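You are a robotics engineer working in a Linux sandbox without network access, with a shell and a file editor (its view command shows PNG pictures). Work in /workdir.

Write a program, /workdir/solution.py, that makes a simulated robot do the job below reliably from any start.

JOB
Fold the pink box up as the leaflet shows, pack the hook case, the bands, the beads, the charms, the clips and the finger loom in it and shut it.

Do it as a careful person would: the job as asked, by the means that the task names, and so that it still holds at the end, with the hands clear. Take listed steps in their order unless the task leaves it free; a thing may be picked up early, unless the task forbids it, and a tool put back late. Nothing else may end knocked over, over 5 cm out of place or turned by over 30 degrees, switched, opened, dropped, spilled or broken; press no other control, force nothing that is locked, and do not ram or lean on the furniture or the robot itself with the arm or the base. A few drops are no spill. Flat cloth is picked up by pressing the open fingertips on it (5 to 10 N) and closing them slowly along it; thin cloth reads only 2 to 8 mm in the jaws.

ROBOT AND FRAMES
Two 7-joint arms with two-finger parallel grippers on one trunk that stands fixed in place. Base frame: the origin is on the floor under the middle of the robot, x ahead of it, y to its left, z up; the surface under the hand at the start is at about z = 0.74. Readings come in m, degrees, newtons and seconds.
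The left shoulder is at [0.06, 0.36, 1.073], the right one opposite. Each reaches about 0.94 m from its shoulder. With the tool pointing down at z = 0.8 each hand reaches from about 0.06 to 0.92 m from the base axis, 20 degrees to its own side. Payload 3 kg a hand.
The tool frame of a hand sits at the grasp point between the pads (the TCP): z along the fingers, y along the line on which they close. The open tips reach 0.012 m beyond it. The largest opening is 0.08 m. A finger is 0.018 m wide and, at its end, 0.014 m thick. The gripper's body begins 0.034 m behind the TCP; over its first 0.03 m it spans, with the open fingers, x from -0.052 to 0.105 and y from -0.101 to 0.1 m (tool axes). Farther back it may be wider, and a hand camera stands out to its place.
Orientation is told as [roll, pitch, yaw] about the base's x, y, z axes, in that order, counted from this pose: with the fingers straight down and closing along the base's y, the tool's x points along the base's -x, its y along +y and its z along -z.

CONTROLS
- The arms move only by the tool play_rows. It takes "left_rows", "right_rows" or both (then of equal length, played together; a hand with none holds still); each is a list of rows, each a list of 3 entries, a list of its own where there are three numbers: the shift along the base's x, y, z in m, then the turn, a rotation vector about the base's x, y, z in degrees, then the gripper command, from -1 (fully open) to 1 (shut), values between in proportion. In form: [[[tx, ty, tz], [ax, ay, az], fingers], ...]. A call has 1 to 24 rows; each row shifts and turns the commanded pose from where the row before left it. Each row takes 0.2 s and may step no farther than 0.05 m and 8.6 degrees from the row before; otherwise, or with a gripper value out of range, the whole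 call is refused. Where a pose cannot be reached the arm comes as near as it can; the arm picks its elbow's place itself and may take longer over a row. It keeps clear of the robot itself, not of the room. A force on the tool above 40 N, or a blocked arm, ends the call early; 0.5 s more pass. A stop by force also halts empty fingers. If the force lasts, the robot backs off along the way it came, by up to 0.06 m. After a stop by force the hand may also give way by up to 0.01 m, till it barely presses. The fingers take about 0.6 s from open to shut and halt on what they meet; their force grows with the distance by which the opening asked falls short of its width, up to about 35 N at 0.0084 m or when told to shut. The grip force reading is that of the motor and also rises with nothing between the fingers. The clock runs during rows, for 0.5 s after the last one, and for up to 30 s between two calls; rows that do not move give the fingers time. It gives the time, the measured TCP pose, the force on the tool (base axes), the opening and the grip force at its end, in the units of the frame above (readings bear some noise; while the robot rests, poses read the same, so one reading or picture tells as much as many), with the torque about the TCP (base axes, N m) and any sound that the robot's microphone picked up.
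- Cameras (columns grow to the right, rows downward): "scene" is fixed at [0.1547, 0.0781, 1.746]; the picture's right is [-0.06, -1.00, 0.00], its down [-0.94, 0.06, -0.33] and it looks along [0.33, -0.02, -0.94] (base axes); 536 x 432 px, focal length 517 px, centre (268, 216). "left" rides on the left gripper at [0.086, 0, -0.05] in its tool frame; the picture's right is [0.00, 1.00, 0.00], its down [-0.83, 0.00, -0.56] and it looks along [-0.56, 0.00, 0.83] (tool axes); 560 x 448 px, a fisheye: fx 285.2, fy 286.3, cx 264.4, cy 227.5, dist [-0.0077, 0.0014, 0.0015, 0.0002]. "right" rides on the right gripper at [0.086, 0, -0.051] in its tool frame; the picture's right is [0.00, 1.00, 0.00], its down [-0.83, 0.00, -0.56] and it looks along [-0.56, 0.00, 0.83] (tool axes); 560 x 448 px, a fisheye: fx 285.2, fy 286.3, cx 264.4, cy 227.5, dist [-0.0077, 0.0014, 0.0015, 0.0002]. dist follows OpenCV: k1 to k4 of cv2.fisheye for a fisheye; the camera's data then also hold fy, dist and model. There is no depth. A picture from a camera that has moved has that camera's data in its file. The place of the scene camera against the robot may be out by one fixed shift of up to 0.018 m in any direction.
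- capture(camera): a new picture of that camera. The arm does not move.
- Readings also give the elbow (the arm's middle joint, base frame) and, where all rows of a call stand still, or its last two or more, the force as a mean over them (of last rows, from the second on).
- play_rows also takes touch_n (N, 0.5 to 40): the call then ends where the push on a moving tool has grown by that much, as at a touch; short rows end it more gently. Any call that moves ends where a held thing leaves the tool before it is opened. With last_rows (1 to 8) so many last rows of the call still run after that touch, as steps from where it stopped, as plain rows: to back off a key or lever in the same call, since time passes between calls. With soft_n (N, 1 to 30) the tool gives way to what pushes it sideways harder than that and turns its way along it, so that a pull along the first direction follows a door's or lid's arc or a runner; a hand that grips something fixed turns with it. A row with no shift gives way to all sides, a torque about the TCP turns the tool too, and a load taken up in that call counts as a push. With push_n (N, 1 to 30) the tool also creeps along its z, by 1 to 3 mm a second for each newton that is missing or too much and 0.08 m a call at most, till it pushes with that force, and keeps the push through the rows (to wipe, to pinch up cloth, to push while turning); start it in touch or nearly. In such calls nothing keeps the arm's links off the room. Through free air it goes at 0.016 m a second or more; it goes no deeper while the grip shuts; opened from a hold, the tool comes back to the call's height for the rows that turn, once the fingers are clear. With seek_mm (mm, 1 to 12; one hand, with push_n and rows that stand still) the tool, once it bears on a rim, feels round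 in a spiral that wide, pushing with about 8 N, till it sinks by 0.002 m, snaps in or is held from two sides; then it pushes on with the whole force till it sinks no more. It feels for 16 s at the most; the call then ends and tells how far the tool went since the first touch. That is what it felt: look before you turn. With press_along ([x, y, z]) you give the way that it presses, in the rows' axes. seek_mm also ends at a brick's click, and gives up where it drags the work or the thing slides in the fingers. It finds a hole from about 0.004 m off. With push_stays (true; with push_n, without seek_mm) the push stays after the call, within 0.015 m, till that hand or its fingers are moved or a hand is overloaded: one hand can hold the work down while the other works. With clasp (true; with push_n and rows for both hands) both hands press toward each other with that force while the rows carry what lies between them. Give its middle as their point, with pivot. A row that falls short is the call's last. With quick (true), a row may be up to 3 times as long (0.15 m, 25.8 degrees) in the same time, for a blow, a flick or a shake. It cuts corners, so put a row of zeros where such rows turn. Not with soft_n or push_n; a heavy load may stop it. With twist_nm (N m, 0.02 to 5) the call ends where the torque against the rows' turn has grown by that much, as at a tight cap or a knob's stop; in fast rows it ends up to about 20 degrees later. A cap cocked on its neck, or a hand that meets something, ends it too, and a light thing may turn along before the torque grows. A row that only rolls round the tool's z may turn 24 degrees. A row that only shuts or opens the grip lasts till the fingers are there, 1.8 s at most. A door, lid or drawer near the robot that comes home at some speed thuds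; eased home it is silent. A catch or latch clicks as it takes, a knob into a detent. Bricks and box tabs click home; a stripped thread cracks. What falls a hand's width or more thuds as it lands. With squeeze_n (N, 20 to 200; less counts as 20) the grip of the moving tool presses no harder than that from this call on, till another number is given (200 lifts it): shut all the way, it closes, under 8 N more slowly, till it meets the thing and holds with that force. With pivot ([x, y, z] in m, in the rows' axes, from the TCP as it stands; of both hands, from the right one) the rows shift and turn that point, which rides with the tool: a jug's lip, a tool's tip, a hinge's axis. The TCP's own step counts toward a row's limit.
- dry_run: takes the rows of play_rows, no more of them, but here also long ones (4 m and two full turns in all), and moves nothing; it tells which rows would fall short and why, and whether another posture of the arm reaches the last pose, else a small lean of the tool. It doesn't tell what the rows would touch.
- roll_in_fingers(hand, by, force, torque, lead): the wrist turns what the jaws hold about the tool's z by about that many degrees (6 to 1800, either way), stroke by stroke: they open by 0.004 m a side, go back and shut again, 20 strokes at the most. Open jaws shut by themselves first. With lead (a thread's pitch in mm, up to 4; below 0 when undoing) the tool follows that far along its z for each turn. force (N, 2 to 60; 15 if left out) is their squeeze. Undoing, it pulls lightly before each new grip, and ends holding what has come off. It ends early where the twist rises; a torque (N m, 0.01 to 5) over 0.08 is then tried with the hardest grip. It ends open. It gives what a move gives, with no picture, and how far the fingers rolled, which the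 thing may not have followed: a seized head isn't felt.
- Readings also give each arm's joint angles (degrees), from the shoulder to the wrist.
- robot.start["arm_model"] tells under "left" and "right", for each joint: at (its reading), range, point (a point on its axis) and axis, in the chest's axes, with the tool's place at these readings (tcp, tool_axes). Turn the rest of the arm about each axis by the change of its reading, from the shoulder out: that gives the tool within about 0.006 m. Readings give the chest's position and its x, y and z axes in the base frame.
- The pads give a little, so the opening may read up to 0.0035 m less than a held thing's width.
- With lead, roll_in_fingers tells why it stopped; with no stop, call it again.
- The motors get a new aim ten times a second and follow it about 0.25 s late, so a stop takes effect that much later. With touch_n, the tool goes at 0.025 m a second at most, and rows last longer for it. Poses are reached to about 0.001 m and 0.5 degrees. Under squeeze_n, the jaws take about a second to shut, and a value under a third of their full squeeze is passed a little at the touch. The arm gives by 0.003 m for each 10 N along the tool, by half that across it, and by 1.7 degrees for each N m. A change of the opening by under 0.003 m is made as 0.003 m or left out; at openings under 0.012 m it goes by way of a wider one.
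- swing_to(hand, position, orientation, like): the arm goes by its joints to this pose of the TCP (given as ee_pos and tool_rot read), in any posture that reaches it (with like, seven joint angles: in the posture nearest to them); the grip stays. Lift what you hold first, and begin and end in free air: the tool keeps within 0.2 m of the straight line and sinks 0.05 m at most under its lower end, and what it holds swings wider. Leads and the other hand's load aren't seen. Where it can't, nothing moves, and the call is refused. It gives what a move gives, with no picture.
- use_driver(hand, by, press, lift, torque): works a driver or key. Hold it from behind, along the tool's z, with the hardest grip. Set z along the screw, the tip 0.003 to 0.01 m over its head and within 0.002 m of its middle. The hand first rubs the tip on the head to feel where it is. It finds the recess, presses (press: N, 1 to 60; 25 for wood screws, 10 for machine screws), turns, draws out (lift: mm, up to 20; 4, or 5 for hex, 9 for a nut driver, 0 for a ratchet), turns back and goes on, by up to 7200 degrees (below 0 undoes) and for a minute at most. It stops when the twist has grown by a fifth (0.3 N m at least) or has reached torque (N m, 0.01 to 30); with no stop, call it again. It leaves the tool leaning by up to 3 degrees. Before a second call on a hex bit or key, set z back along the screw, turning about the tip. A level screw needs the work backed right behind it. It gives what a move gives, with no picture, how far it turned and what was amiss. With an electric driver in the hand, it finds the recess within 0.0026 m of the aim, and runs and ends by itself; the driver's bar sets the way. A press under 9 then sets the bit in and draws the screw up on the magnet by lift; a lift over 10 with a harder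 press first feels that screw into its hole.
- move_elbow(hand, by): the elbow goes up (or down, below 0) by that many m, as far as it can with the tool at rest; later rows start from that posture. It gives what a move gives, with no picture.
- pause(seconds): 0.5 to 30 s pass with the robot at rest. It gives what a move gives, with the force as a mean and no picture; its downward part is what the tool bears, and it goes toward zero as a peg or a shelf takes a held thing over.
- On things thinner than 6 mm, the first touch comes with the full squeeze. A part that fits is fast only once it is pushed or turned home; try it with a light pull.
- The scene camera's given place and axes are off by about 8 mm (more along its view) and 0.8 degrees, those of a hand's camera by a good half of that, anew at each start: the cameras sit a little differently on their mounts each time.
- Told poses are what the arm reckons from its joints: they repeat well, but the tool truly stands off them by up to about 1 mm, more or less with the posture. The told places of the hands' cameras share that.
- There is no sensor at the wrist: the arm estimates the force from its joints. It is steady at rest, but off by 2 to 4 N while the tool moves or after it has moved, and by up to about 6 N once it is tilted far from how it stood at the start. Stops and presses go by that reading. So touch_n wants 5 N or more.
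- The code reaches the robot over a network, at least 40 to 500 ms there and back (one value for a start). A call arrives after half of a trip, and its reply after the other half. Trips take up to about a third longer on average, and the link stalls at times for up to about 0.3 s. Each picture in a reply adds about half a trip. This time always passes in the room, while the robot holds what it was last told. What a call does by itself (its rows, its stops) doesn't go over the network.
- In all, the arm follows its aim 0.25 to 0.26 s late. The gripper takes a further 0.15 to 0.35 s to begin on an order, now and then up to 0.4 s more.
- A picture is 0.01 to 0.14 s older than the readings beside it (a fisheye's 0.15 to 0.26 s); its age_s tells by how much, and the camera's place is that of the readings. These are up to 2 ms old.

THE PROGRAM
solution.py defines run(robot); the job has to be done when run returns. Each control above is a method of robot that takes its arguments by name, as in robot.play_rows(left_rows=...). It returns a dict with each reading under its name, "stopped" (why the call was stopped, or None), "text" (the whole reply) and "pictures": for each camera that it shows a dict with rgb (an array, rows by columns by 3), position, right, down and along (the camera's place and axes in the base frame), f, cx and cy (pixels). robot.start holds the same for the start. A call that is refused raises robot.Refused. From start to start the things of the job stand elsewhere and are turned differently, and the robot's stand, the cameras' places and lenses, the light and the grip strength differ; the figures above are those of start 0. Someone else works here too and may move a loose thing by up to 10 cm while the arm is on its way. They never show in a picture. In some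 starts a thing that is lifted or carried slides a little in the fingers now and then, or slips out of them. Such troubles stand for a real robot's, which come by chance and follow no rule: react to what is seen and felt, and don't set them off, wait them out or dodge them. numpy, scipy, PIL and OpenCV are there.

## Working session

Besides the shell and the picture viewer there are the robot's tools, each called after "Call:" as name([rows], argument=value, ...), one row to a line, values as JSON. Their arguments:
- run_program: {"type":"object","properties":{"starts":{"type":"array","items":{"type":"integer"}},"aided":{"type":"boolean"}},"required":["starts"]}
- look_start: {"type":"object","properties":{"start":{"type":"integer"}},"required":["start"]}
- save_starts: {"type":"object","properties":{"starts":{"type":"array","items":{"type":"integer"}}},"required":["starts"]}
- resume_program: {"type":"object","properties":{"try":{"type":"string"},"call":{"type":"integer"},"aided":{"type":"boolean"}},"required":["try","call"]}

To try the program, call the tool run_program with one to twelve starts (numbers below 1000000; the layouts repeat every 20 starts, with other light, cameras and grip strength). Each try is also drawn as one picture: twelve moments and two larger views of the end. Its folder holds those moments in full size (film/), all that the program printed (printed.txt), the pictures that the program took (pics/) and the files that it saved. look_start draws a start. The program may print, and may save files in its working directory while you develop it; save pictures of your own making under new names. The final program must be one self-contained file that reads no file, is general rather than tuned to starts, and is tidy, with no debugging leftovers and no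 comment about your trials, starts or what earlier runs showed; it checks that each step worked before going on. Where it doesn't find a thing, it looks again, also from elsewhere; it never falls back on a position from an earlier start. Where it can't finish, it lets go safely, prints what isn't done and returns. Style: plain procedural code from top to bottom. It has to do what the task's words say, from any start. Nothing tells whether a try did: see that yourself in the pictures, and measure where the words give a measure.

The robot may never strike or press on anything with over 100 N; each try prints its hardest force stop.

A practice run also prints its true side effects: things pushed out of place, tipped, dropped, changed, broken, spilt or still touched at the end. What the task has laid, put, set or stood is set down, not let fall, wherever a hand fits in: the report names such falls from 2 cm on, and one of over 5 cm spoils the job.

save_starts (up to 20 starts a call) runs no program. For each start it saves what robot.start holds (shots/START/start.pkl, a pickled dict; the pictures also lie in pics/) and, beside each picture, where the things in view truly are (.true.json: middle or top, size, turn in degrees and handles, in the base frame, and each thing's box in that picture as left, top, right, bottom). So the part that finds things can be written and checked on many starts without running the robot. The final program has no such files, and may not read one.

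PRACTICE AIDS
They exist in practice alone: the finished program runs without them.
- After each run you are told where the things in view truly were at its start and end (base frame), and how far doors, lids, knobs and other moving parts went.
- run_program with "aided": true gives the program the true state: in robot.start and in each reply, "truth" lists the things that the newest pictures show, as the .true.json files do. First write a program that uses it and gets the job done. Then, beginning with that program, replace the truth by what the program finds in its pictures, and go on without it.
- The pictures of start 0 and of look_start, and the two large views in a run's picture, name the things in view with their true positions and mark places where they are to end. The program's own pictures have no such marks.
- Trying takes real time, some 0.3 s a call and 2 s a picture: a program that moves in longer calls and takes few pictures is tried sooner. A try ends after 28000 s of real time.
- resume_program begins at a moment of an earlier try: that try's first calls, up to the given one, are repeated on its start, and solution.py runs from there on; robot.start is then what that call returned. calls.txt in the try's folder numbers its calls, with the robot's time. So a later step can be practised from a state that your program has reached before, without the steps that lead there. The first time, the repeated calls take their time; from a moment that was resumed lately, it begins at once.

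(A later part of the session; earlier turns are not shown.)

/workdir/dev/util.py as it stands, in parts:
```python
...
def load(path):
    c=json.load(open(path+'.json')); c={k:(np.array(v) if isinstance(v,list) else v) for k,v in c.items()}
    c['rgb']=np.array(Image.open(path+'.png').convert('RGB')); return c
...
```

```bash
cd /workdir; ls; ls src dev; wc -l src/*; cat src/a_core.py
```

```text
dev
pics
runs
shots
solution.py
src
start0
view
dev:
arm.py
jo.py
l.sh
last.sh
lib0.py
mk.sh
mont.py
pack.py
post.py
sheet.py
top.py
util.py

src:
a_core.py
c_fold.py
e_pack.py
f_shut.py
y_dev.py
  192 src/a_core.py
  231 src/c_fold.py
   23 src/e_pack.py
   26 src/f_shut.py
   37 src/y_dev.py
  509 total
import re

import numpy as np
import cv2
from scipy.optimize import least_squares
from scipy.spatial.transform import Rotation

TABLE = 740.0
TIP = 12.0
DOWN = np.diag([-1.0, 1.0, -1.0])
ELBOW_OUT = [-65, 55, 88, 140, -65, 70, 60]
S = {}


class Trouble(Exception):
    """A step could not be done."""


# ---------------------------------------------------------------- moving

def Rx(a):
    return Rotation.from_euler('x', a, degrees=True).as_matrix()


def Ry(a):
    return Rotation.from_euler('y', a, degrees=True).as_matrix()


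def Rz(a):
    return Rotation.from_euler('z', a, degrees=True).as_matrix()


def sin(a):
    return np.sin(np.radians(a))


def cos(a):
    return np.cos(np.radians(a))


def set_frame(x, y, yaw, mirror):
    """Work in the box's frame: mm, x away from the robot, y toward the lid, z up from the table."""
    S['origin'] = np.array([x, y, TABLE])
    S['yaw'], S['mirror'] = yaw, mirror
    S['flip'] = np.diag([1.0, mirror, 1.0])
    S['axes'] = Rz(yaw) @ S['flip']
    S['arm'] = {'lid': 'left', 'front': 'right'} if mirror > 0 else {'lid': 'right', 'front': 'left'}


def to_world(p):
    return S['origin'] + np.asarray(p, float) @ S['axes'].T


def to_box(p):
    return (np.asarray(p, float) - S['origin']) @ S['axes']


def measured(arm):
    """The fingertips' middle and the tool's axes, in the base frame."""
    axes = Rotation.from_euler('xyz', S['last'][arm + '_tool_rot'], degrees=True).as_matrix() @ DOWN
    return np.array(S['last'][arm + '_ee_pos']) * 1000 + TIP * axes[:, 2], axes


def where(hand):
    """A hand's pose in the box's frame: fingertips, turn from straight down, opening asked."""
    arm = S['arm'][hand]
    tip, axes = measured(arm)
    return to_box(tip), S['axes'].T @ axes @ S['flip'] @ DOWN, S['aim'][arm][2]


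def force(hand):
    return np.array(S['last'][S['arm'][hand] + '_wrist_force']) @ S['axes']


def opening(hand):
    return S['last'][S['arm'][hand] + '_finger_gap'] * 1000


def resync(arm):
    tip, axes = measured(arm)
    S['aim'][arm] = (tip - TIP * axes[:, 2], axes, S['aim'][arm][2])


def begin(robot):
    S['robot'], S['last'] = robot, robot.start
    S['aim'] = {arm: (None, None, robot.start[arm + '_finger_gap'] * 1000) for arm in ('left', 'right')}
    for arm in S['aim']:
        resync(arm)


def move(step=40.0, turn=8.0, options=None, carrying=False, **paths):
    """Take each named hand through its poses (tip, turn, opening). Returns why it stopped, or None."""
    arms = {hand: S['arm'][hand] for hand in paths}
    rows, leg_of_row = {arm: [] for arm in arms.values()}, []
    for leg, poses in enumerate(zip(*paths.values())):
        legs, count = {}, 1
        for arm, (tip, tilt, gap) in zip(arms.values(), poses):
            axes = S['axes'] @ tilt @ DOWN @ S['flip']
            tcp = to_world(tip) - TIP * axes[:, 2]
            shift = tcp - S['aim'][arm][0]
            spin = Rotation.from_matrix(axes @ S['aim'][arm][1].T).as_rotvec(degrees=True)
            count = max(count, int(np.ceil(max(np.linalg.norm(shift) / step, np.linalg.norm(spin) / turn))))
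            legs[arm] = shift, spin, float(np.clip(1 - gap / 40, -1, 1))
            S['aim'][arm] = tcp, axes, gap
        for arm, (shift, spin, fingers) in legs.items():
            rows[arm] += [[(shift / count / 1000).tolist(), (spin / count).tolist(), fingers]] * count
        leg_of_row += [leg] * count
    for first in range(0, len(leg_of_row), 24):
        S['last'] = S['robot'].play_rows(**{arm + '_rows': r[first:first + 24] for arm, r in rows.items()},
                                         **(options or {}))
        trace(paths)  #DEV
        stop = S['last']['stopped'] or ('out of reach' if 'out of reach' in S['last']['text'] else None)
        if stop:
            for arm in S['aim'] if 'force' in stop else rows:
                resync(arm)
            if 'left the tool' in stop and not carrying:
                row = re.search(r'stopped in row (\d+)', S['last']['text'])
                done = leg_of_row[min(first + (int(row[1]) - 1 if row else 0), len(leg_of_row) - 1)]
                return move(step, turn, options, **{hand: path[done:] for hand, path in paths.items()})
            return stop
    return None


def wait(seconds):
    S['last'] = S['robot'].pause(seconds=seconds)
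    trace([])  #DEV


def shifted(pose, by):
    return np.add(pose[0], by), pose[1], pose[2]


def raised(pose, z):
    return np.array([pose[0][0], pose[0][1], z]), pose[1], pose[2]


def aimed(hand):
    """The pose last asked of a hand, in the box's frame."""
    tcp, axes, gap = S['aim'][S['arm'][hand]]
    return to_box(tcp + TIP * axes[:, 2]), S['axes'].T @ axes @ S['flip'] @ DOWN, gap


def rest_pose(hand):
    return np.array([-20.0, 420 if hand == 'lid' else -270, 160]), np.eye(3), 0


def other(hand):
    return 'front' if hand == 'lid' else 'lid'


def grip(hand, gap, options=None):
    """Open or shut the jaws where they are, and wait for them."""
    return move(options=options, **{hand: [(*aimed(hand)[:2], gap)]})


def travel(z=85, **goals):
    """Up, across and gently down again, so as to pass over the box and the things."""
    paths = {}
    for hand, goal in goals.items():
        now = aimed(hand)
        top = max(z, goal[0][2])
        paths[hand] = [raised(now, max(z, now[0][2])), raised(goal, top)]
        paths[hand] += [raised(goal, min(top, goal[0][2] + h)) for h in (40, 20)]
    stop = move(turn=8.4, **paths)
    for hand in goals:
        if np.linalg.norm(where(hand)[0] - aimed(hand)[0]) > 3.5:
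            resync(S['arm'][hand])
    if not stop and any(goal[0][2] < z for goal in goals.values()):
        stop = move(step=7, **{hand: [goal] for hand, goal in goals.items()})
    return stop


def elbows_out():
    """Take a posture in which the forearms come in from the sides and so never cross."""
    for arm, side in (('left', 1), ('right', -1)):
        S['last'] = S['robot'].swing_to(hand=arm, position=[0.5, side * 0.2, 0.98], orientation=[0, 0, 0], like=ELBOW_OUT)
        trace([])  #DEV
        resync(arm)


def retire(*hands):
    travel(**{hand: rest_pose(hand) for hand in hands})


def hold_down(hand, x, y, tilt, newtons=26, gap=70):
    """Pin the card to the table with both fingertips, until the hand is moved again."""
    pose = np.array([x, y, 3 + 9 * np.sqrt(1 - tilt[2, 2] ** 2)]), tilt, gap
    travel(**{hand: shifted(pose, [0, 0, 7])})
    free = force(hand)[2]
    move(step=2, **{hand: [shifted(pose, [0, 0, -6])]})
    more = np.clip((newtons - force(hand)[2] + free) / 2.6, 0, 8)
    move(step=3, **{hand: [shifted(pose, [0, 0, -6 - more])]})
```

```bash
cd /workdir; cat src/c_fold.py src/e_pack.py src/f_shut.py src/y_dev.py; cat /tmp/a.py; cat dev/mk.sh dev/last.sh
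```

```text
# ---------------------------------------------------------------- folding

FAR_SIDE = dict(at=(81.4, 0), way=0, width=47.2, hand='front', roll=0)
NEAR_SIDE = dict(at=(-81.4, 0), way=180, width=47.2, hand='lid', roll=180)
FAR_WING = dict(at=(77.2, 200), way=0, width=35.3, hand='front', roll=0)
NEAR_WING = dict(at=(-77.2, 200), way=180, width=35.3, hand='lid', roll=180)
FRONT = dict(at=(0, -71.6), way=-90, width=98.4, hand='front', roll=180)
FLAP = dict(at=(0, 251.6), way=90, width=38.4, hand='lid', roll=180)
STRIDE = 20.0


def panel_pose(panel, contact, corner, tilt):
    """The pose that brings a point of the fingers to a point given from the panel's crease (x outward)."""
    way = Rz(panel['way'])
    tip = np.array([*panel['at'], 1.5]) + way @ (np.asarray(contact) - tilt @ np.asarray(corner))
    return tip, way @ tilt @ Rz(panel['roll']), STRIDE


def edge_pose(panel, angle, lean, roll, yaw, finger, depth, squeeze):
    """One finger's outer corner on the upper rim of the panel's edge, depth mm above the finger's end."""
    across = finger * (STRIDE / 2 + 14)
    contact = Ry(-angle) @ [panel['width'] - squeeze, across, 1.5]
    return panel_pose(panel, contact, [-9, across, depth], Ry(lean) @ Rx(roll) @ Rz(yaw))


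def push_pose(panel, angle, lean, depth=9.0, squeeze=0.0):
    """Both fingers against the outside of the panel when it stands at that angle."""
    if angle + lean < 90:
        contact, corner = [panel['width'] - squeeze, 0, -1.5], [-9, 0, depth]
    else:
        contact, corner = [panel['width'] - depth, 0, -1.5 - 18 * max(sin(angle + lean - 180), 0)], [-9, 0, 0]
    return panel_pose(panel, Ry(-angle) @ contact, corner, Ry(lean))


def sweep(first, last, each=8.0):
    return np.linspace(first, last, int(abs(last - first) / each) + 2)


def catch_edge(panel):
    """Get the fingers below a flat panel's edge: one drags the edge up, the other steps down beside it."""
    hand, out = panel['hand'], Rz(panel['way'])[:, 0]
    up = np.degrees(7.0 / panel['width'])
    lean = -max(up, 6)
    start = edge_pose(panel, 0, -5, -1, 6, 1, 4, -5)
    travel(**{hand: shifted(start, [0, 0, 7])})
    move(step=2.5, **{hand: [start]})
    free, squeeze = force(hand) @ out, 7.0
    for _ in range(4):
        move(step=3, **{hand: [edge_pose(panel, 0, -5, -1, 6, 1, 4, squeeze)]})
        push = force(hand) @ out - free
        if push > 10:
            break
        squeeze += (13 - push) / 2
    lift = 0.0
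    for _ in range(3):
        move(step=2, turn=3, **{hand: [shifted(edge_pose(panel, up, lean, -1, 6, 1, 4, squeeze), [0, 0, lift])]})
        off = where(hand)[0] - edge_pose(panel, up, lean, -1, 6, 1, 4, 0)[0]
        push = force(hand) @ out - free
        if push < 2.5:
            return None
        if push > 9 and off[2] > -0.5:
            break
        squeeze += max(12 - push, 0) / 2
        lift += max(0.7 - off[2], 0)
    found = dict(panel, at=tuple(panel['at'] + (off @ out) * out[:2]))
    squeeze += off @ out
    roll = np.degrees((5.3 + off[2]) / (STRIDE + 28))
    steps = [edge_pose(found, up, lean, roll, 6, 1, 4, squeeze), edge_pose(found, up, lean, roll, 0, 1, 4, squeeze),
             edge_pose(found, up, lean, roll, -6, -1, 10.1 + off[2], squeeze),
             edge_pose(found, up * 1.6, 0, 0, -6, -1, 10.1 + off[2], squeeze), push_pose(found, up * 2.4, 5, 7, squeeze)]
    move(step=2.5, turn=4, **{hand: [shifted(pose, [0, 0, lift]) for pose in steps]})
    return found if force(hand) @ out - free > 4 else None


def raise_edge(panel, angle, lean):
    """Bring a flat panel up to that angle, the hand leaning out more as it goes. Notes where the card has slid."""
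    hand = panel['hand']
    for _ in range(4):
        found = catch_edge(panel)
        if found:
            first = np.degrees(21 / panel['width'])
            move(step=7, **{hand: [push_pose(found, a, np.interp(a, [30, 100], [5, lean]), 7, 3)
                                   for a in sweep(first, angle)]})
            return found
        move(step=6, **{hand: [shifted(aimed(hand), Rz(panel['way']) @ [20, 0, 0])]})
    raise Trouble('a panel would not come up from the table')


def ease_off(panels, angle, leans):
    """Let the panels spring back under the fingers."""
    back = sweep(angle, 0.45 * angle, 14)
    move(step=14, **{p['hand']: [push_pose(p, a, lean, 9, -3) for a in back] + [push_pose(p, back[-1], lean, 9, -14)]
                     for p, lean in zip(panels, leans)})


def share(far, near):
    """Give the far one of two panels to the hand whose shoulder is nearer to it."""
    hand = 'lid' if S['mirror'] * to_world([0, far['at'][1], 0])[1] > 0 else 'front'
    return dict(far, hand=hand), dict(near, hand=other(hand))


def start_pair(far, near, angle):
    """Bend two opposite panels up in turn, while the other hand pins the card between them."""
    y = far['at'][1]
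    hold_down(near['hand'], -55, y, Ry(-25))
    raise_edge(far, angle, 24)
    ease_off([far], angle, [24])
    travel(**{far['hand']: (np.array([90.0, y, 85]), Ry(24), 70), near['hand']: (np.array([-150.0, y, 85]), Ry(-5), STRIDE)})
    hold_down(far['hand'], 35, y, Ry(22))
    raise_edge(near, angle, 15)
    ease_off([near], angle, [15])


def squeeze_pair(far, near, angle):
    """Bend both panels well past upright, each hand backing the other."""
    travel(**{p['hand']: push_pose(p, 45, 0, 9, -10) for p in (far, near)})
    move(step=7, **{p['hand']: [push_pose(p, a, np.interp(a, [75, 120], [0, lean])) for a in sweep(45, angle)]
                    for p, lean in ((far, 30), (near, 16))})
    wait(8)
    ease_off([far, near], angle, [30, 16])


def straighten_sides():
    sides = FAR_SIDE, NEAR_SIDE
    travel(**{p['hand']: push_pose(p, 70, 12, 9, -8) for p in sides})
    move(step=6, **{p['hand']: [push_pose(p, a, 12) for a in (72, 83, 95, 95)] + [push_pose(p, 72, 12)] for p in sides})


def ear_pose(side, end, angle, reach=41.0, gap=30.0):
    """The outer fingertip low against the outside of an ear that is folded in by that angle."""
    along = np.array([-side * sin(angle), end * cos(angle), 0])
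    outward = np.array([side * cos(angle), end * sin(angle), 0])
    clear = 1.5 + np.abs(outward) @ [7, 9, 0]
    finger = np.array([side * 84.0, end * 68.4, np.interp(angle, [0, 90], [9, 16])]) + reach * along + clear * outward
    tilt = Ry(side * np.interp(angle, [70, 120, 160], [11, 0, -9]))
    return finger - tilt @ [side * (gap / 2 + 7), 0, 0], tilt @ Rz(-end * 90), gap


def fold_ears(end, angle):
    """Fold the two ears at the front (end -1) or the back (end 1) while the other hand pins the card."""
    hand = 'front' if end < 0 else 'lid'
    hold_down(other(hand), 0, -end * 150, Rx(end * 10) @ Rz(end * 90), 22)
    for side in (1, -1):
        travel(**{hand: ear_pose(side, end, -20)})
        move(step=12, **{hand: [ear_pose(side, end, a) for a in sweep(-20, angle, 12)]})
        wait(2.5)
        move(step=16, **{hand: [ear_pose(side, end, a) for a in sweep(angle, 0.4 * angle, 18)]})


def wall_top(front):
    """Where the front wall's upper crease is (y, z) when the wall stands at that angle."""
    return -71.6 - 47.2 * cos(front), 1.5 + 47.2 * sin(front)


def over_pose(found, front, total, lean):
    """Both fingers on the inner wall, a little above the wall's top."""
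    y, z = wall_top(front)
    rest = dict(found, at=(0, y + found['at'][1] + 71.6), width=51.2)
    return shifted(push_pose(rest, total, lean, 20), [0, 0, z - 1.5])


def raise_front():
    """Raise the front wall and bend its top over the ears."""
    hold_down('lid', 0, 30, Rx(-8) @ Rz(-90), 24, 40)
    found = raise_edge(FRONT, 80, 12)
    move(step=7, front=[over_pose(found, 78, 78, 15)])
    move(step=7, front=[over_pose(found, np.interp(a, [78, 110], [78, 90]), a, np.interp(a, [78, 130, 165], [15, 25, 15]))
                        for a in sweep(85, 166)])
    wait(2)
    move(step=12, front=[over_pose(found, *at, 20) for at in ((78, 140), (66, 116), (54, 92), (42, 75))])


def press_flat(panel, lean, height):
    """Bend a standing panel right over onto the lid, so that it comes to rest a little past upright."""
    hand = panel['hand']
    flat = panel_pose(panel, [-20, 0, height], [9, 0, 0], Ry(lean))
    move(step=7, **{hand: [push_pose(panel, a, lean, 7, 3) for a in sweep(100, 140)] + [shifted(flat, [0, 0, 5]), flat]})
    wait(2.5)
    move(step=10, **{hand: [shifted(flat, [0, 0, 8])] + [push_pose(panel, a, lean, 7) for a in sweep(135, 80, 14)]})


def crease_flat(panel, lean, height=7):
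    press_flat(raise_edge(panel, 100, lean), lean, height)


def roll_pose(hinge, angle, reach, lean, gap):
    """Jaws across the front wall, the inner fingertip on a panel that points at that angle from its hinge (y, z)."""
    along, outward = np.array([0, -cos(angle), sin(angle)]), np.array([0, -sin(angle), -cos(angle)])
    across = Rx(lean)[:, 1]
    pad = np.array([0, *hinge]) + reach * along + (1.5 + max(-14 * across @ outward, 0)) * outward
    return pad - gap / 2 * across, Rx(lean), gap


def clamp_pose(z, lean, gap):
    """The outer fingertip against the upright front wall, the inner one at height z."""
    across = Rx(lean)[:, 1]
    return np.array([0, -73.5, z - gap * across[2]]) + gap / 2 * across, Rx(lean), gap


def roll_front():
    """Sweep the inner wall down over the front ears, pressing close to its crease, and pinch it upright."""
    over = [roll_pose(wall_top(np.interp(a, [80, 165], [46, 90])), a, np.interp(a, [100, 160], [35, 24]), 30, 43)
            for a in sweep(80, 160)]
    travel(front=shifted(over[0], [0, -10, 0]), z=110)
    move(step=7, front=over)
    move(step=2, turn=2, front=[roll_pose(wall_top(90), *at, 43) for at in ((168, 24, 30), (176, 26, 30), (184, 29, 30), (192, 32, 28))]
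         + [clamp_pose(36, 14, 40), clamp_pose(31, 8, 39)])
    wait(2)
    move(step=2, front=[clamp_pose(*at) for at in ((24, 2, 38), (16, 0, 34), (9, 0, 30))])
    move(step=1.5, front=[clamp_pose(*at) for at in ((8, 0, 25), (9, 0, 20), (9, 0, 15))])
    move(step=1, front=[(*clamp_pose(9, 0, 10)[:2], 0)])
    grip('front', 0)
    log(opening('front'))
    grip('front', 30)


def lock_front():
    top = np.array([0, -65, 56.0]), Rz(90), 60
    travel(front=top)
    move(step=3, front=[raised(top, 39)])
    log(S['last'].get('heard'))


def slide_tray(shift):
    grip_pose = np.array([0, -68.0, 33]), np.eye(3), 34
    travel(front=grip_pose)
    grip('front', 0, dict(squeeze_n=20))
    move(step=20, front=[shifted(aimed('front'), shift)])
    grip('front', 34)


# ---------------------------------------------------------------- packing

def carry(hand, thing, spot, yaw, offset=0.0):
    x, y, turn, width = thing
    grip = np.array([x, y, 6.0]) + Rz(turn) @ [offset, 0, 0]
    travel(**{hand: (grip, Rz(turn), min(width + 24, 80))})
    move(options=dict(squeeze_n=25), **{hand: [(grip, Rz(turn), 0)]})
    log(opening(hand))
    goal = np.array([*spot, 9.3]) + Rz(yaw) @ [offset, 0, 0]
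    travel(z=75, **{hand: (goal, Rz(yaw), 0)})
    free = opening(hand) + 7
    move(**{hand: [(goal, Rz(yaw), free)]})
    move(step=15, **{hand: [raised((goal, Rz(yaw), free), 34)]})


def nudge(hand, x, y0, y1):
    high = np.array([x, y0 + 42, 34.0]), np.eye(3), 0
    grip(hand, 0)
    move(step=14, **{hand: [high]})
    move(step=7, **{hand: [raised(high, 9)]})
    move(step=6, **{hand: [(np.array([x, y1 + 35.5, 9]), np.eye(3), 0), (np.array([x, y1 + 40, 9]), np.eye(3), 0)]})


# ---------------------------------------------------------------- shutting

def on_lid(total, along, out=0.0):
    """A point on the lid's outside, when the lid stands at that angle to the table and the back wall has gone first."""
    return np.array([0, 71.6, 1.5]) + Rx(min(0.87 * total, 90)) @ [0, 46.8, 0] + Rx(total) @ [0, along, -out]


def flap_pose(total, flap, lean=30):
    """Both fingers behind the flap, which stands at that angle to the lid."""
    _, y, z = on_lid(total, 133.2)
    tip, tilt, _ = push_pose(dict(FLAP, at=(0, y)), total + flap, lean, 12)
    return tip + [0, 0, z - 1.5], tilt, 50


def lid_pose(total, along, lean):
    """Open jaws, their one finger on the lid's outside and the other behind it."""
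    out = 1.5 + 14 * max(sin(total + lean - 180), 0) + (133.2 - along) * max(-cos(total + lean), 0) * (total + lean < 90)
    return on_lid(total, along, out) + Rx(-lean) @ [0, 54, 0], Rx(-lean), 80


def tuck_pose(total, flap, lean=33, reach=25.0):
    """Both fingertips on the outside of the flap, that far from its crease."""
    corner = on_lid(total, 133.2) + Rx(total + flap) @ [0, reach, -1.5 - 18 * max(sin(270 - total - flap - 90 + lean), 0)]
    return corner - Rx(lean) @ [0, 9, 0], Rx(lean) @ Rz(90), 50


np.set_printoptions(precision=1,suppress=True,linewidth=200)
_f=open('log.txt','w'); T={}; _g=open('joints.txt','w')
HIDE=[]
TRAY=['front wall','inner wall','wall top','left side','right side','left front ear','right front ear']
def log(*a): print(*a,file=_f,flush=True)
def note(r):
    new=[t['name'] for t in r.get('truth',[])]
    for t in r.get('truth',[]): T[t['name']]=t
    if not new or 'origin' not in S: return ''
    s=' '.join(f"{''.join(w[:2] for w in n[9:].split())}={T[n]['now']:.0f}" for n in sorted(new) if abs(T[n].get('now',0))>1.9 and n[9:] not in HIDE)
    if 'pink box' in new: b=T['pink box']; s+=f" |{np.round(to_box(np.array(b['centre'])*1000)).astype(int)} {b['yaw']:.0f} {b['tilt']}"
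    return s
def trace(hs):
    r=S['last']; s=''
    import json; print(json.dumps({k:v for k,v in r.items() if k.startswith(('left','right','time'))}|{'n':S['robot']._n-1},default=lambda a:a.tolist()),file=_g,flush=True)
    for h in hs: s+=f" {h[0]}{where(h)[0]} F{np.round(force(h)).astype(int)} g{opening(h):.0f}"
    extra=[l[:160] for l in r['text'].split('\n') if not l.startswith(('left_','right_','chest','time','left joints','right joints','stops so far'))]
    import sys
    fr=sys._getframe(1); names=[]
    while fr and fr.f_code.co_name!='run': 
        if fr.f_code.co_name not in ('move','<dictcomp>','<listcomp>'): names.append(fr.f_code.co_name)
        fr=fr.f_back
    log(f"[{S['robot']._n-1}] {names[0] if names else ''}{s}",extra or '',note(r))
def cap(c):
    r=S['robot'].capture(camera=S['arm'].get(c,c)); log(f"[{S['robot']._n-1}] cap",c,note(r)); return r
def truebox(yaw=None):
    b=T['pink box']; y=b['yaw']; m=1 if abs(y)<90 else -1
    set_frame(b['centre'][0]*1000,b['centre'][1]*1000,(y if m>0 else (y+360)%360-180) if yaw is None else yaw,m)

T0={'bands':dict(centre=[.43,.358,.75],yaw=0),'beads':dict(centre=[.73,.337,.75],yaw=0),'charms':dict(centre=[.5,.336,.75],yaw=0),'clips':dict(centre=[.497,-.255,.748],yaw=0),'hook':dict(centre=[.468,-.328,.748],yaw=177),'loom':dict(centre=[.58,-.271,.751],yaw=-18)}
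def th(n,w):
    t=T0[n]; p=to_box(np.array(t['centre'])*1000); return p[0],p[1],(t['yaw']-S['yaw']+90)%180-90 if w<30 else 0,w

def look():
    retire('front','lid'); cap('scene'); truebox(); log('FRAME',S['origin'],S['yaw'])
def run(robot):
    HIDE.extend(TRAY+['left back ear','right back ear','left lid wing','right lid wing'])
    begin(robot); note(robot.start); truebox()
    for a in ('left','right'): S['aim'][a]=S['aim'][a][:2]+(0,)
    p=(np.array([0,-73,58.]),Rx(35)@Rz(90),60)
    travel(front=p)
    move(step=3,front=[raised(p,42)])
    travel(lid=shifted(flap_pose(0,40),[0,12,0]))
    move(step=5,lid=[flap_pose(0,45),flap_pose(2,62)])
    move(step=14,lid=[flap_pose(t,62) for t in sweep(2,108)])
    wait(2)
    move(step=14,lid=[flap_pose(t,np.interp(t,[45,105],[45,60])) for t in sweep(108,40)])
    first=lid_pose(35,122,40)
    move(step=20,lid=[shifted(aimed('lid'),[0,25,0]),shifted(first,[0,25,25]),first])
    move(step=14,lid=[lid_pose(t,122,38) for t in sweep(35,117)])
    move(step=10,lid=[lid_pose(120,88,40),lid_pose(134,88,45)])
    cap('scene')
    away=shifted(aimed('front'),[0,-10,20])
    pre=shifted(tuck_pose(154,45),[0,-22,8])
    move(step=14,front=[away,shifted(away,[0,-55,5]),pre,tuck_pose(154,45)],lid=[lid_pose(134,88,45),lid_pose(140,88,44),lid_pose(154,88,33),lid_pose(154,88,33)])
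    cap('front')
    for t,f in ((154,60),(155,75),(156,90),(157,104),(160,108),(163,108),(167,106)):
        if move(step=4,front=[tuck_pose(t,f)],lid=[lid_pose(t+1,88,187-t)]): break
    cap('front')
    move(step=4,front=[shifted(aimed('front'),[0,-16,5])],lid=[lid_pose(171,88,18)])
    cap('front')
    move(step=4,lid=[lid_pose(t,88,187-t) for t in (175,180,183)])
    cap('front'); wait(3)
    move(step=3,lid=[shifted(aimed('lid'),[0,4,20])])
    retire('lid','front'); cap('scene'); wait(20); cap('scene')
#!/bin/bash
cd /workdir; cat src/[a-x]_*.py src/y_dev.py - > solution.py
#!/bin/bash
d=${1:-$(ls -d /workdir/runs/* | sort -V | tail -1)}; echo $d
grep -v -P "^\[[0-9]+\] (travel|wait) [^']*$" $d/log.txt | sed -E 's/\[ +/[/g; s/ +/ /g; s/\. / /g; s/\.\]/]/g' | cut -c1-250; ls $d/pics | grep png | grep -v 000_ | tr '\n' ' '
```

```bash
cd /workdir; python3 -c "
import json
d=json.load(open('shots/0/pics/000_scene.true.json'))
for t in d['things']: print(json.dumps(t)[:420])
"; ls runs | tail -8; ls runs/057_start0; cat runs/057_start0/log.txt | tail -22 | cut -c1-220
```

```text
{"name": "pink box", "centre": [0.547, -0.035, 0.741], "size": [0.163, 0.143, 0.003], "yaw": -3.0, "tilt": 0, "foot_top_z": [0.74, 0.743], "box": [273, 163, 345, 238]}
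{"name": "hook case", "centre": [0.468, -0.328, 0.748], "size": [0.1, 0.02, 0.017], "yaw": 177.0, "tilt": 0, "foot_top_z": [0.74, 0.757], "box": [448, 205, 466, 250]}
{"name": "pink box inside", "top": [0.547, -0.034, 0.743], "size": [0.136, 0.106], "yaw": -3.0}
{"name": "bands", "centre": [0.43, 0.358, 0.75], "size": [0.043, 0.043, 0.021], "yaw": -51.0, "tilt": 0, "foot_top_z": [0.74, 0.761], "box": [101, 254, 126, 277]}
{"name": "beads", "centre": [0.73, 0.337, 0.75], "size": [0.043, 0.043, 0.021], "yaw": 147.0, "tilt": 0, "foot_top_z": [0.74, 0.761]}
{"name": "charms", "centre": [0.5, 0.336, 0.75], "size": [0.043, 0.043, 0.021], "yaw": 171.0, "tilt": 0, "foot_top_z": [0.74, 0.761], "box": [114, 219, 138, 242]}
{"name": "clips", "centre": [0.497, -0.255, 0.748], "size": [0.036, 0.036, 0.017], "yaw": -115.0, "tilt": 0, "foot_top_z": [0.74, 0.757], "box": [408, 204, 428, 223]}
{"name": "finger loom", "centre": [0.58, -0.271, 0.751], "size": [0.052, 0.026, 0.023], "yaw": -18.0, "tilt": 0, "foot_top_z": [0.74, 0.763]}
{"name": "pink box wall top", "centre": [0.54, -0.157, 0.741], "moves": "turns", "axis": [-1.0, 0.06, 0.0], "pivot": [0.54, -0.154, 0.741], "now": -0.0, "shut_open": [90.0, 0.0], "box": [363, 164, 371, 235]}
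{"name": "pink box inner wall", "centre": [0.538, -0.184, 0.741], "handles": [[0.537, -0.199, 0.741]], "moves": "turns", "axis": [-1.0, 0.06, 0.0], "pivot": [0.54, -0.161, 0.741], "now": 0.0, "shut_open": [90.0, 0.0], "box": [366, 164, 394, 235]}
{"name": "pink box front wall", "centre": [0.541, -0.13, 0.741], "moves": "turns", "axis": [-1.0, 0.06, 0.0], "pivot": [0.543, -0.107, 0.741], "now": -0.0, "shut_open": [90.0, 0.0], "box": [340, 162, 369, 237]}
{"name": "pink box lid flap", "centre": [0.563, 0.235, 0.741], "handles": [[0.564, 0.247, 0.741]], "moves": "turns", "axis": [1.0, -0.06, 0.0], "pivot": [0.562, 0.216, 0.741], "now": 0.0, "shut_open": [90.0, 0.0], "box": [165, 169, 187, 234]}
{"name": "pink box left front ear", "centre": [0.436, -0.126, 0.741], "handles": [[0.445, -0.15, 0.741]], "moves": "turns", "axis": [-1.0, 0.06, 0.0], "pivot": [0.437, -0.097, 0.741], "now": -0.0, "shut_open": [90.0, 0.0], "box": [343, 238, 374, 258]}
{"name": "pink box right front ear", "centre": [0.646, -0.139, 0.741], "handles": [[0.64, -0.161, 0.741]], "moves": "turns", "axis": [-1.0, 0.06, 0.0], "pivot": [0.649, -0.11, 0.741], "now": -0.0, "shut_open": [90.0, 0.0], "box": [338, 144, 367, 162]}
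{"name": "pink box lid", "centre": [0.558, 0.15, 0.741], "moves": "turns", "axis": [1.0, -0.06, 0.0], "pivot": [0.554, 0.083, 0.741], "now": 0.0, "shut_open": [90.0, 0.0], "box": [184, 165, 250, 237]}
{"name": "pink box left side", "centre": [0.442, -0.029, 0.741], "moves": "turns", "axis": [0.06, 1.0, 0.0], "pivot": [0.466, -0.031, 0.741], "now": -0.0, "shut_open": [90.0, 0.0], "box": [275, 236, 345, 260]}
053_start0
054_start0
055_start0
056_start0
057_start0
058_start0
059_start0
060_start0
calls.txt
film
film.png
joints.txt
log.txt
pics
printed.txt
solution.py
[20]  l[ -0.6  50.3 142. ] F[ 0  2 -1] g50  leliwi=92 li=37 lifl=99 riliwi=90 |[ 0 -2  1] -3 0
[21]  l[ -0.9  18.2 124.2] F[1 3 0] g50  leliwi=92 li=38 lifl=99 riliwi=90 |[ 0 -2  1] -3 0
[22]  l[-0.5 -5.3 97. ] F[0 1 2] g50  leliwi=92 li=58 lifl=99 riliwi=90 |[ 0 -2  1] -3 0
[23]  l[-0.5 -9.7 89.2] F[1 1 2] g50  leliwi=92 li=64 lifl=99 riliwi=90 |[ 0 -2  1] -3 0
[24]  l[ -0.9 -13.1  80.5] F[1 0 2] g50  leliwi=92 li=70 lifl=99 riliwi=90 |[ 0 -2  1] -3 0
[25] cap front leliwi=92 li=70 lifl=99 riliwi=90 |[ 0 -2  1] -3 0
[26]  l[ -1.1 -15.1  74.5] F[1 1 2] g50  leliwi=92 li=75 lifl=99 riliwi=90 |[ 0 -1  1] -3 0
[27]  l[ -0.9 -21.1  71.7] F[1 2 0] g50  leliwi=92 li=78 lifl=99 riliwi=90 |[ 0 -1  1] -3 0
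[28]  l[ -0.9 -23.3  65.8] F[0 0 1] g50  leliwi=92 li=82 lifl=99 riliwi=90 |[ 0 -1  1] -3 0
[29] cap front leliwi=92 li=82 lifl=99 riliwi=90 |[ 0 -1  1] -3 0
[30]  l[ -1.2 -24.8  60.2] F[1 1 1] g50  leliwi=92 li=86 lifl=99 riliwi=90 |[ 0 -1  1] -3 0
[31]  l[ -0.9 -25.7  54. ] F[3 2 1] g50  leliwi=92 li=90 lifl=99 riliwi=90 |[ 0 -1  1] -3 0
[32]  l[ -0.8 -25.9  49.8] F[2 0 3] g50  leliwi=92 li=92 lifl=98 riliwi=90 |[ 0 -1  1] -3 0
[33] cap front leliwi=92 li=92 lifl=98 riliwi=90 |[ 0 -1  1] -3 0
[34] wait  leliwi=92 li=93 lifl=98 riliwi=90 |[ 0 -1  1] -3 0
[35]  l[ -0.8 -25.9  64.3] F[ 2  1 -1] g50  leliwi=92 li=86 lifl=98 riliwi=90 |[ 0 -1  1] -3 0
[36]  l[ -0.9  -6.8 103.9] F[1 0 0] g50  leliwi=92 li=65 lifl=98 riliwi=90 |[ 0 -1  1] -3 0
[37] cap front leliwi=92 li=65 lifl=98 riliwi=90 |[ 0 -1  1] -3 0
[38]  f[  -1.3 -132.8   71.6] F[3 0 0] g60  leliwi=92 li=65 lifl=98 riliwi=90 |[ 0 -1  1] -3 0
[39] cap front leliwi=92 li=65 lifl=98 riliwi=90 |[ 0 -1  1] -3 0
[40] travel l[-20.3 420.6 160.2] F[ 1  1 -1] g0 f[ -20.9 -269.5  158.7] F[ 1  0 -1] g0  leliwi=92 lifl=98 |[ 0 -1  1] -3 0
[41] cap scene leliwi=92 lifl=98 |[ 0 -1  1] -3 0
```

```bash
cd /workdir; ls view | head -50; dev/last.sh runs/060_start0 | tail -40
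```

```text
a.png
leaf.png
m.png
sheet_left0.png
sheet_left1.png
sheet_right0.png
sheet_right1.png
sheet_scene0.png
sheet_scene1.png
top.png
runs/060_start0
[3] f[0.7 -72.7 47.1] F[-2 -2 16] g60 |[0 1 2] -3 0
[6] l[-0.2 272.1 26.9] F[1 2 -1] g50 li=2 lifl=56 |[0 1 1] -3 0
[7] l[-0 254 82.8] F[0 2 -2] g50 li=11 lifl=52 |[0 1 2] -3 1
[8] l[0.2 190.2 156.1] F[0 3 -1] g50 li=14 lifl=52 |[0 1 2] -3 0
[9] l[0.5 99.3 189.9] F[1 3 0] g50 li=13 lifl=57 |[0 1 1] -3 0
[10] l[0.5 20.8 186.3] F[2 3 1] g50 li=15 lifl=50 |[1 1 1] -3 0
[12] l[-0.2 223 136 ] F[1 0 0] g50 li=3 lifl=44 |[1 1 1] -3 0
[13] cap scene li=3 lifl=44 |[1 1 1] -3 0
[14] l[0.4 217.6 85.3] F[0 1 1] g50 li=3 lifl=44 |[1 1 1] -3 0
[15] l[0.2 114.6 156.9] F[2 1 -1] g50 li=6 lifl=44 |[1 1 1] -3 0
[16] l[0.7 30.8 151.1] F[1 2 1] g50 li=24 lifl=44 |[1 1 2] -3 0
[17] l[1.2 50.3 82.2] F[0 1 3] g50 bawa=91 li=38 |[1 1 1] -3 0
[18] cap scene bawa=91 li=38 |[1 1 1] -3 0
[19] f[0.5 -142.5 71.1] F[3 -2 -1] g60 bawa=91 li=35 |[0 -3 1] -3 0
[20] l[1.2 38.9 71.3] F[-1 3 4] g50 bawa=91 li=47 |[1 -11 1] -3 0
[21] f[0.8 -107.8 114.6] F[2 -3 -2] g50 bawa=91 li=46 lifl=43 |[0 -13 1] -3 0
[22] f[1.2 -77.5 103 ] F[1 -3 0] g50 bawa=91 li=44 lifl=52 |[1 -13 1] -3 0
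[23] cap front bawa=91 li=44 lifl=52 |[1 -13 1] -3 0
[24] f[1.4 -76.8 95.5] F[2 -2 -1] g50 l[1.4 39.4 71.3] F[-3 2 6] g50 bawa=90 li=44 lifl=57 |[1 -14 1] -3 0
[25] f[1 -75.9 89.2] F[2 -2 0] g50 l[1 39.9 70.7] F[-2 3 5] g50 bawa=91 li=44 lifl=60 |[1 -14 1] -3 0
[26] f[0.9 -73.6 83.8] F[2 -6 0] g50 l[1.1 40 70.7] F[-3 4 6] g50 bawa=91 li=44 lifl=70 |[1 -14 1] -3 0
[27] f[1.1 -70.8 78.5] F[0 -5 -1] g50 l[1.2 40 70.8] F[-3 4 6] g50 bawa=91 li=44 lifl=79 |[1 -14 1] -3 0
[28] f[1.7 -69.6 73.8] F[0 -11 4] g50 l[1.5 41.2 69.8] F[-4 10 8] g50 bawa=88 li=48 lifl=80 |[1 -14 1] -3 0
[29] f[2.2 -70.8 67.8] F[1 -15 7] g50 l[2 42.1 68.5] F[-3 14 8] g50 bawa=85 li=54 lifl=78 |[2 -14 1] -3 0
[30] f[3.1 -73.1 60.6] F[2 -19 7] g50 l[2.5 43.6 66.1] F[-3 18 7] g50 bawa=82 li=62 lifl=75 |[2 -14 1] -3 0
[31] f[3 -74.5 57.8] F[2 -20 11] g50 l[3 42.6 65.4] F[-3 18 9] g50 bawa=82 li=62 lifl=74 |[2 -14 1] -3 0
[32] cap front bawa=82 li=63 lifl=74 |[2 -14 1] -3 0
[33] f[2.4 -82.6 57.3] F[4 -7 0] g50 l[2.8 37.7 65.5] F[0 10 11] g50 bawa=87 li=58 lifl=71 |[2 -14 1] -3 0
[34] cap front bawa=87 li=58 lifl=71 |[2 -14 1] -3 0
[35] f[2.1 -64.8 95.4] F[3 -11 -3] g50 bawa=91 li=35 lifl=83 |[2 -17 1] -4 0
[36] f[3.5 -68.1 83.6] F[3 -4 0] g50 l[4.5 43.8 72.6] F[2 3 4] g50 ['stopped in row 5 (left hand): the force on the tool passed its limit at 40 N (the readings are from after the stop); the commanded pose is now the measured one'] bawa=80 li=52 lifl=
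[37] cap front bawa=80 li=52 lifl=72 |[3 -18 1] -3 0
[39] l[4.5 43.3 91.1] F[0 0 -1] g50 f[1.4 -61.5 75.7] F[3 -5 11] g50 bawa=77 li=60 lifl=68 |[1 -4 1] -3 0
[41] cap scene li=32 lifl=45 |[-1 -1 1] -3 0
[43] cap scene li=32 lifl=45 |[-1 -1 1] -3 0
289_scene.png 303_scene.png 308_scene.png 313_right.png 322_right.png 324_right.png 327_right.png 332_scene.png 334_scene.png 
```

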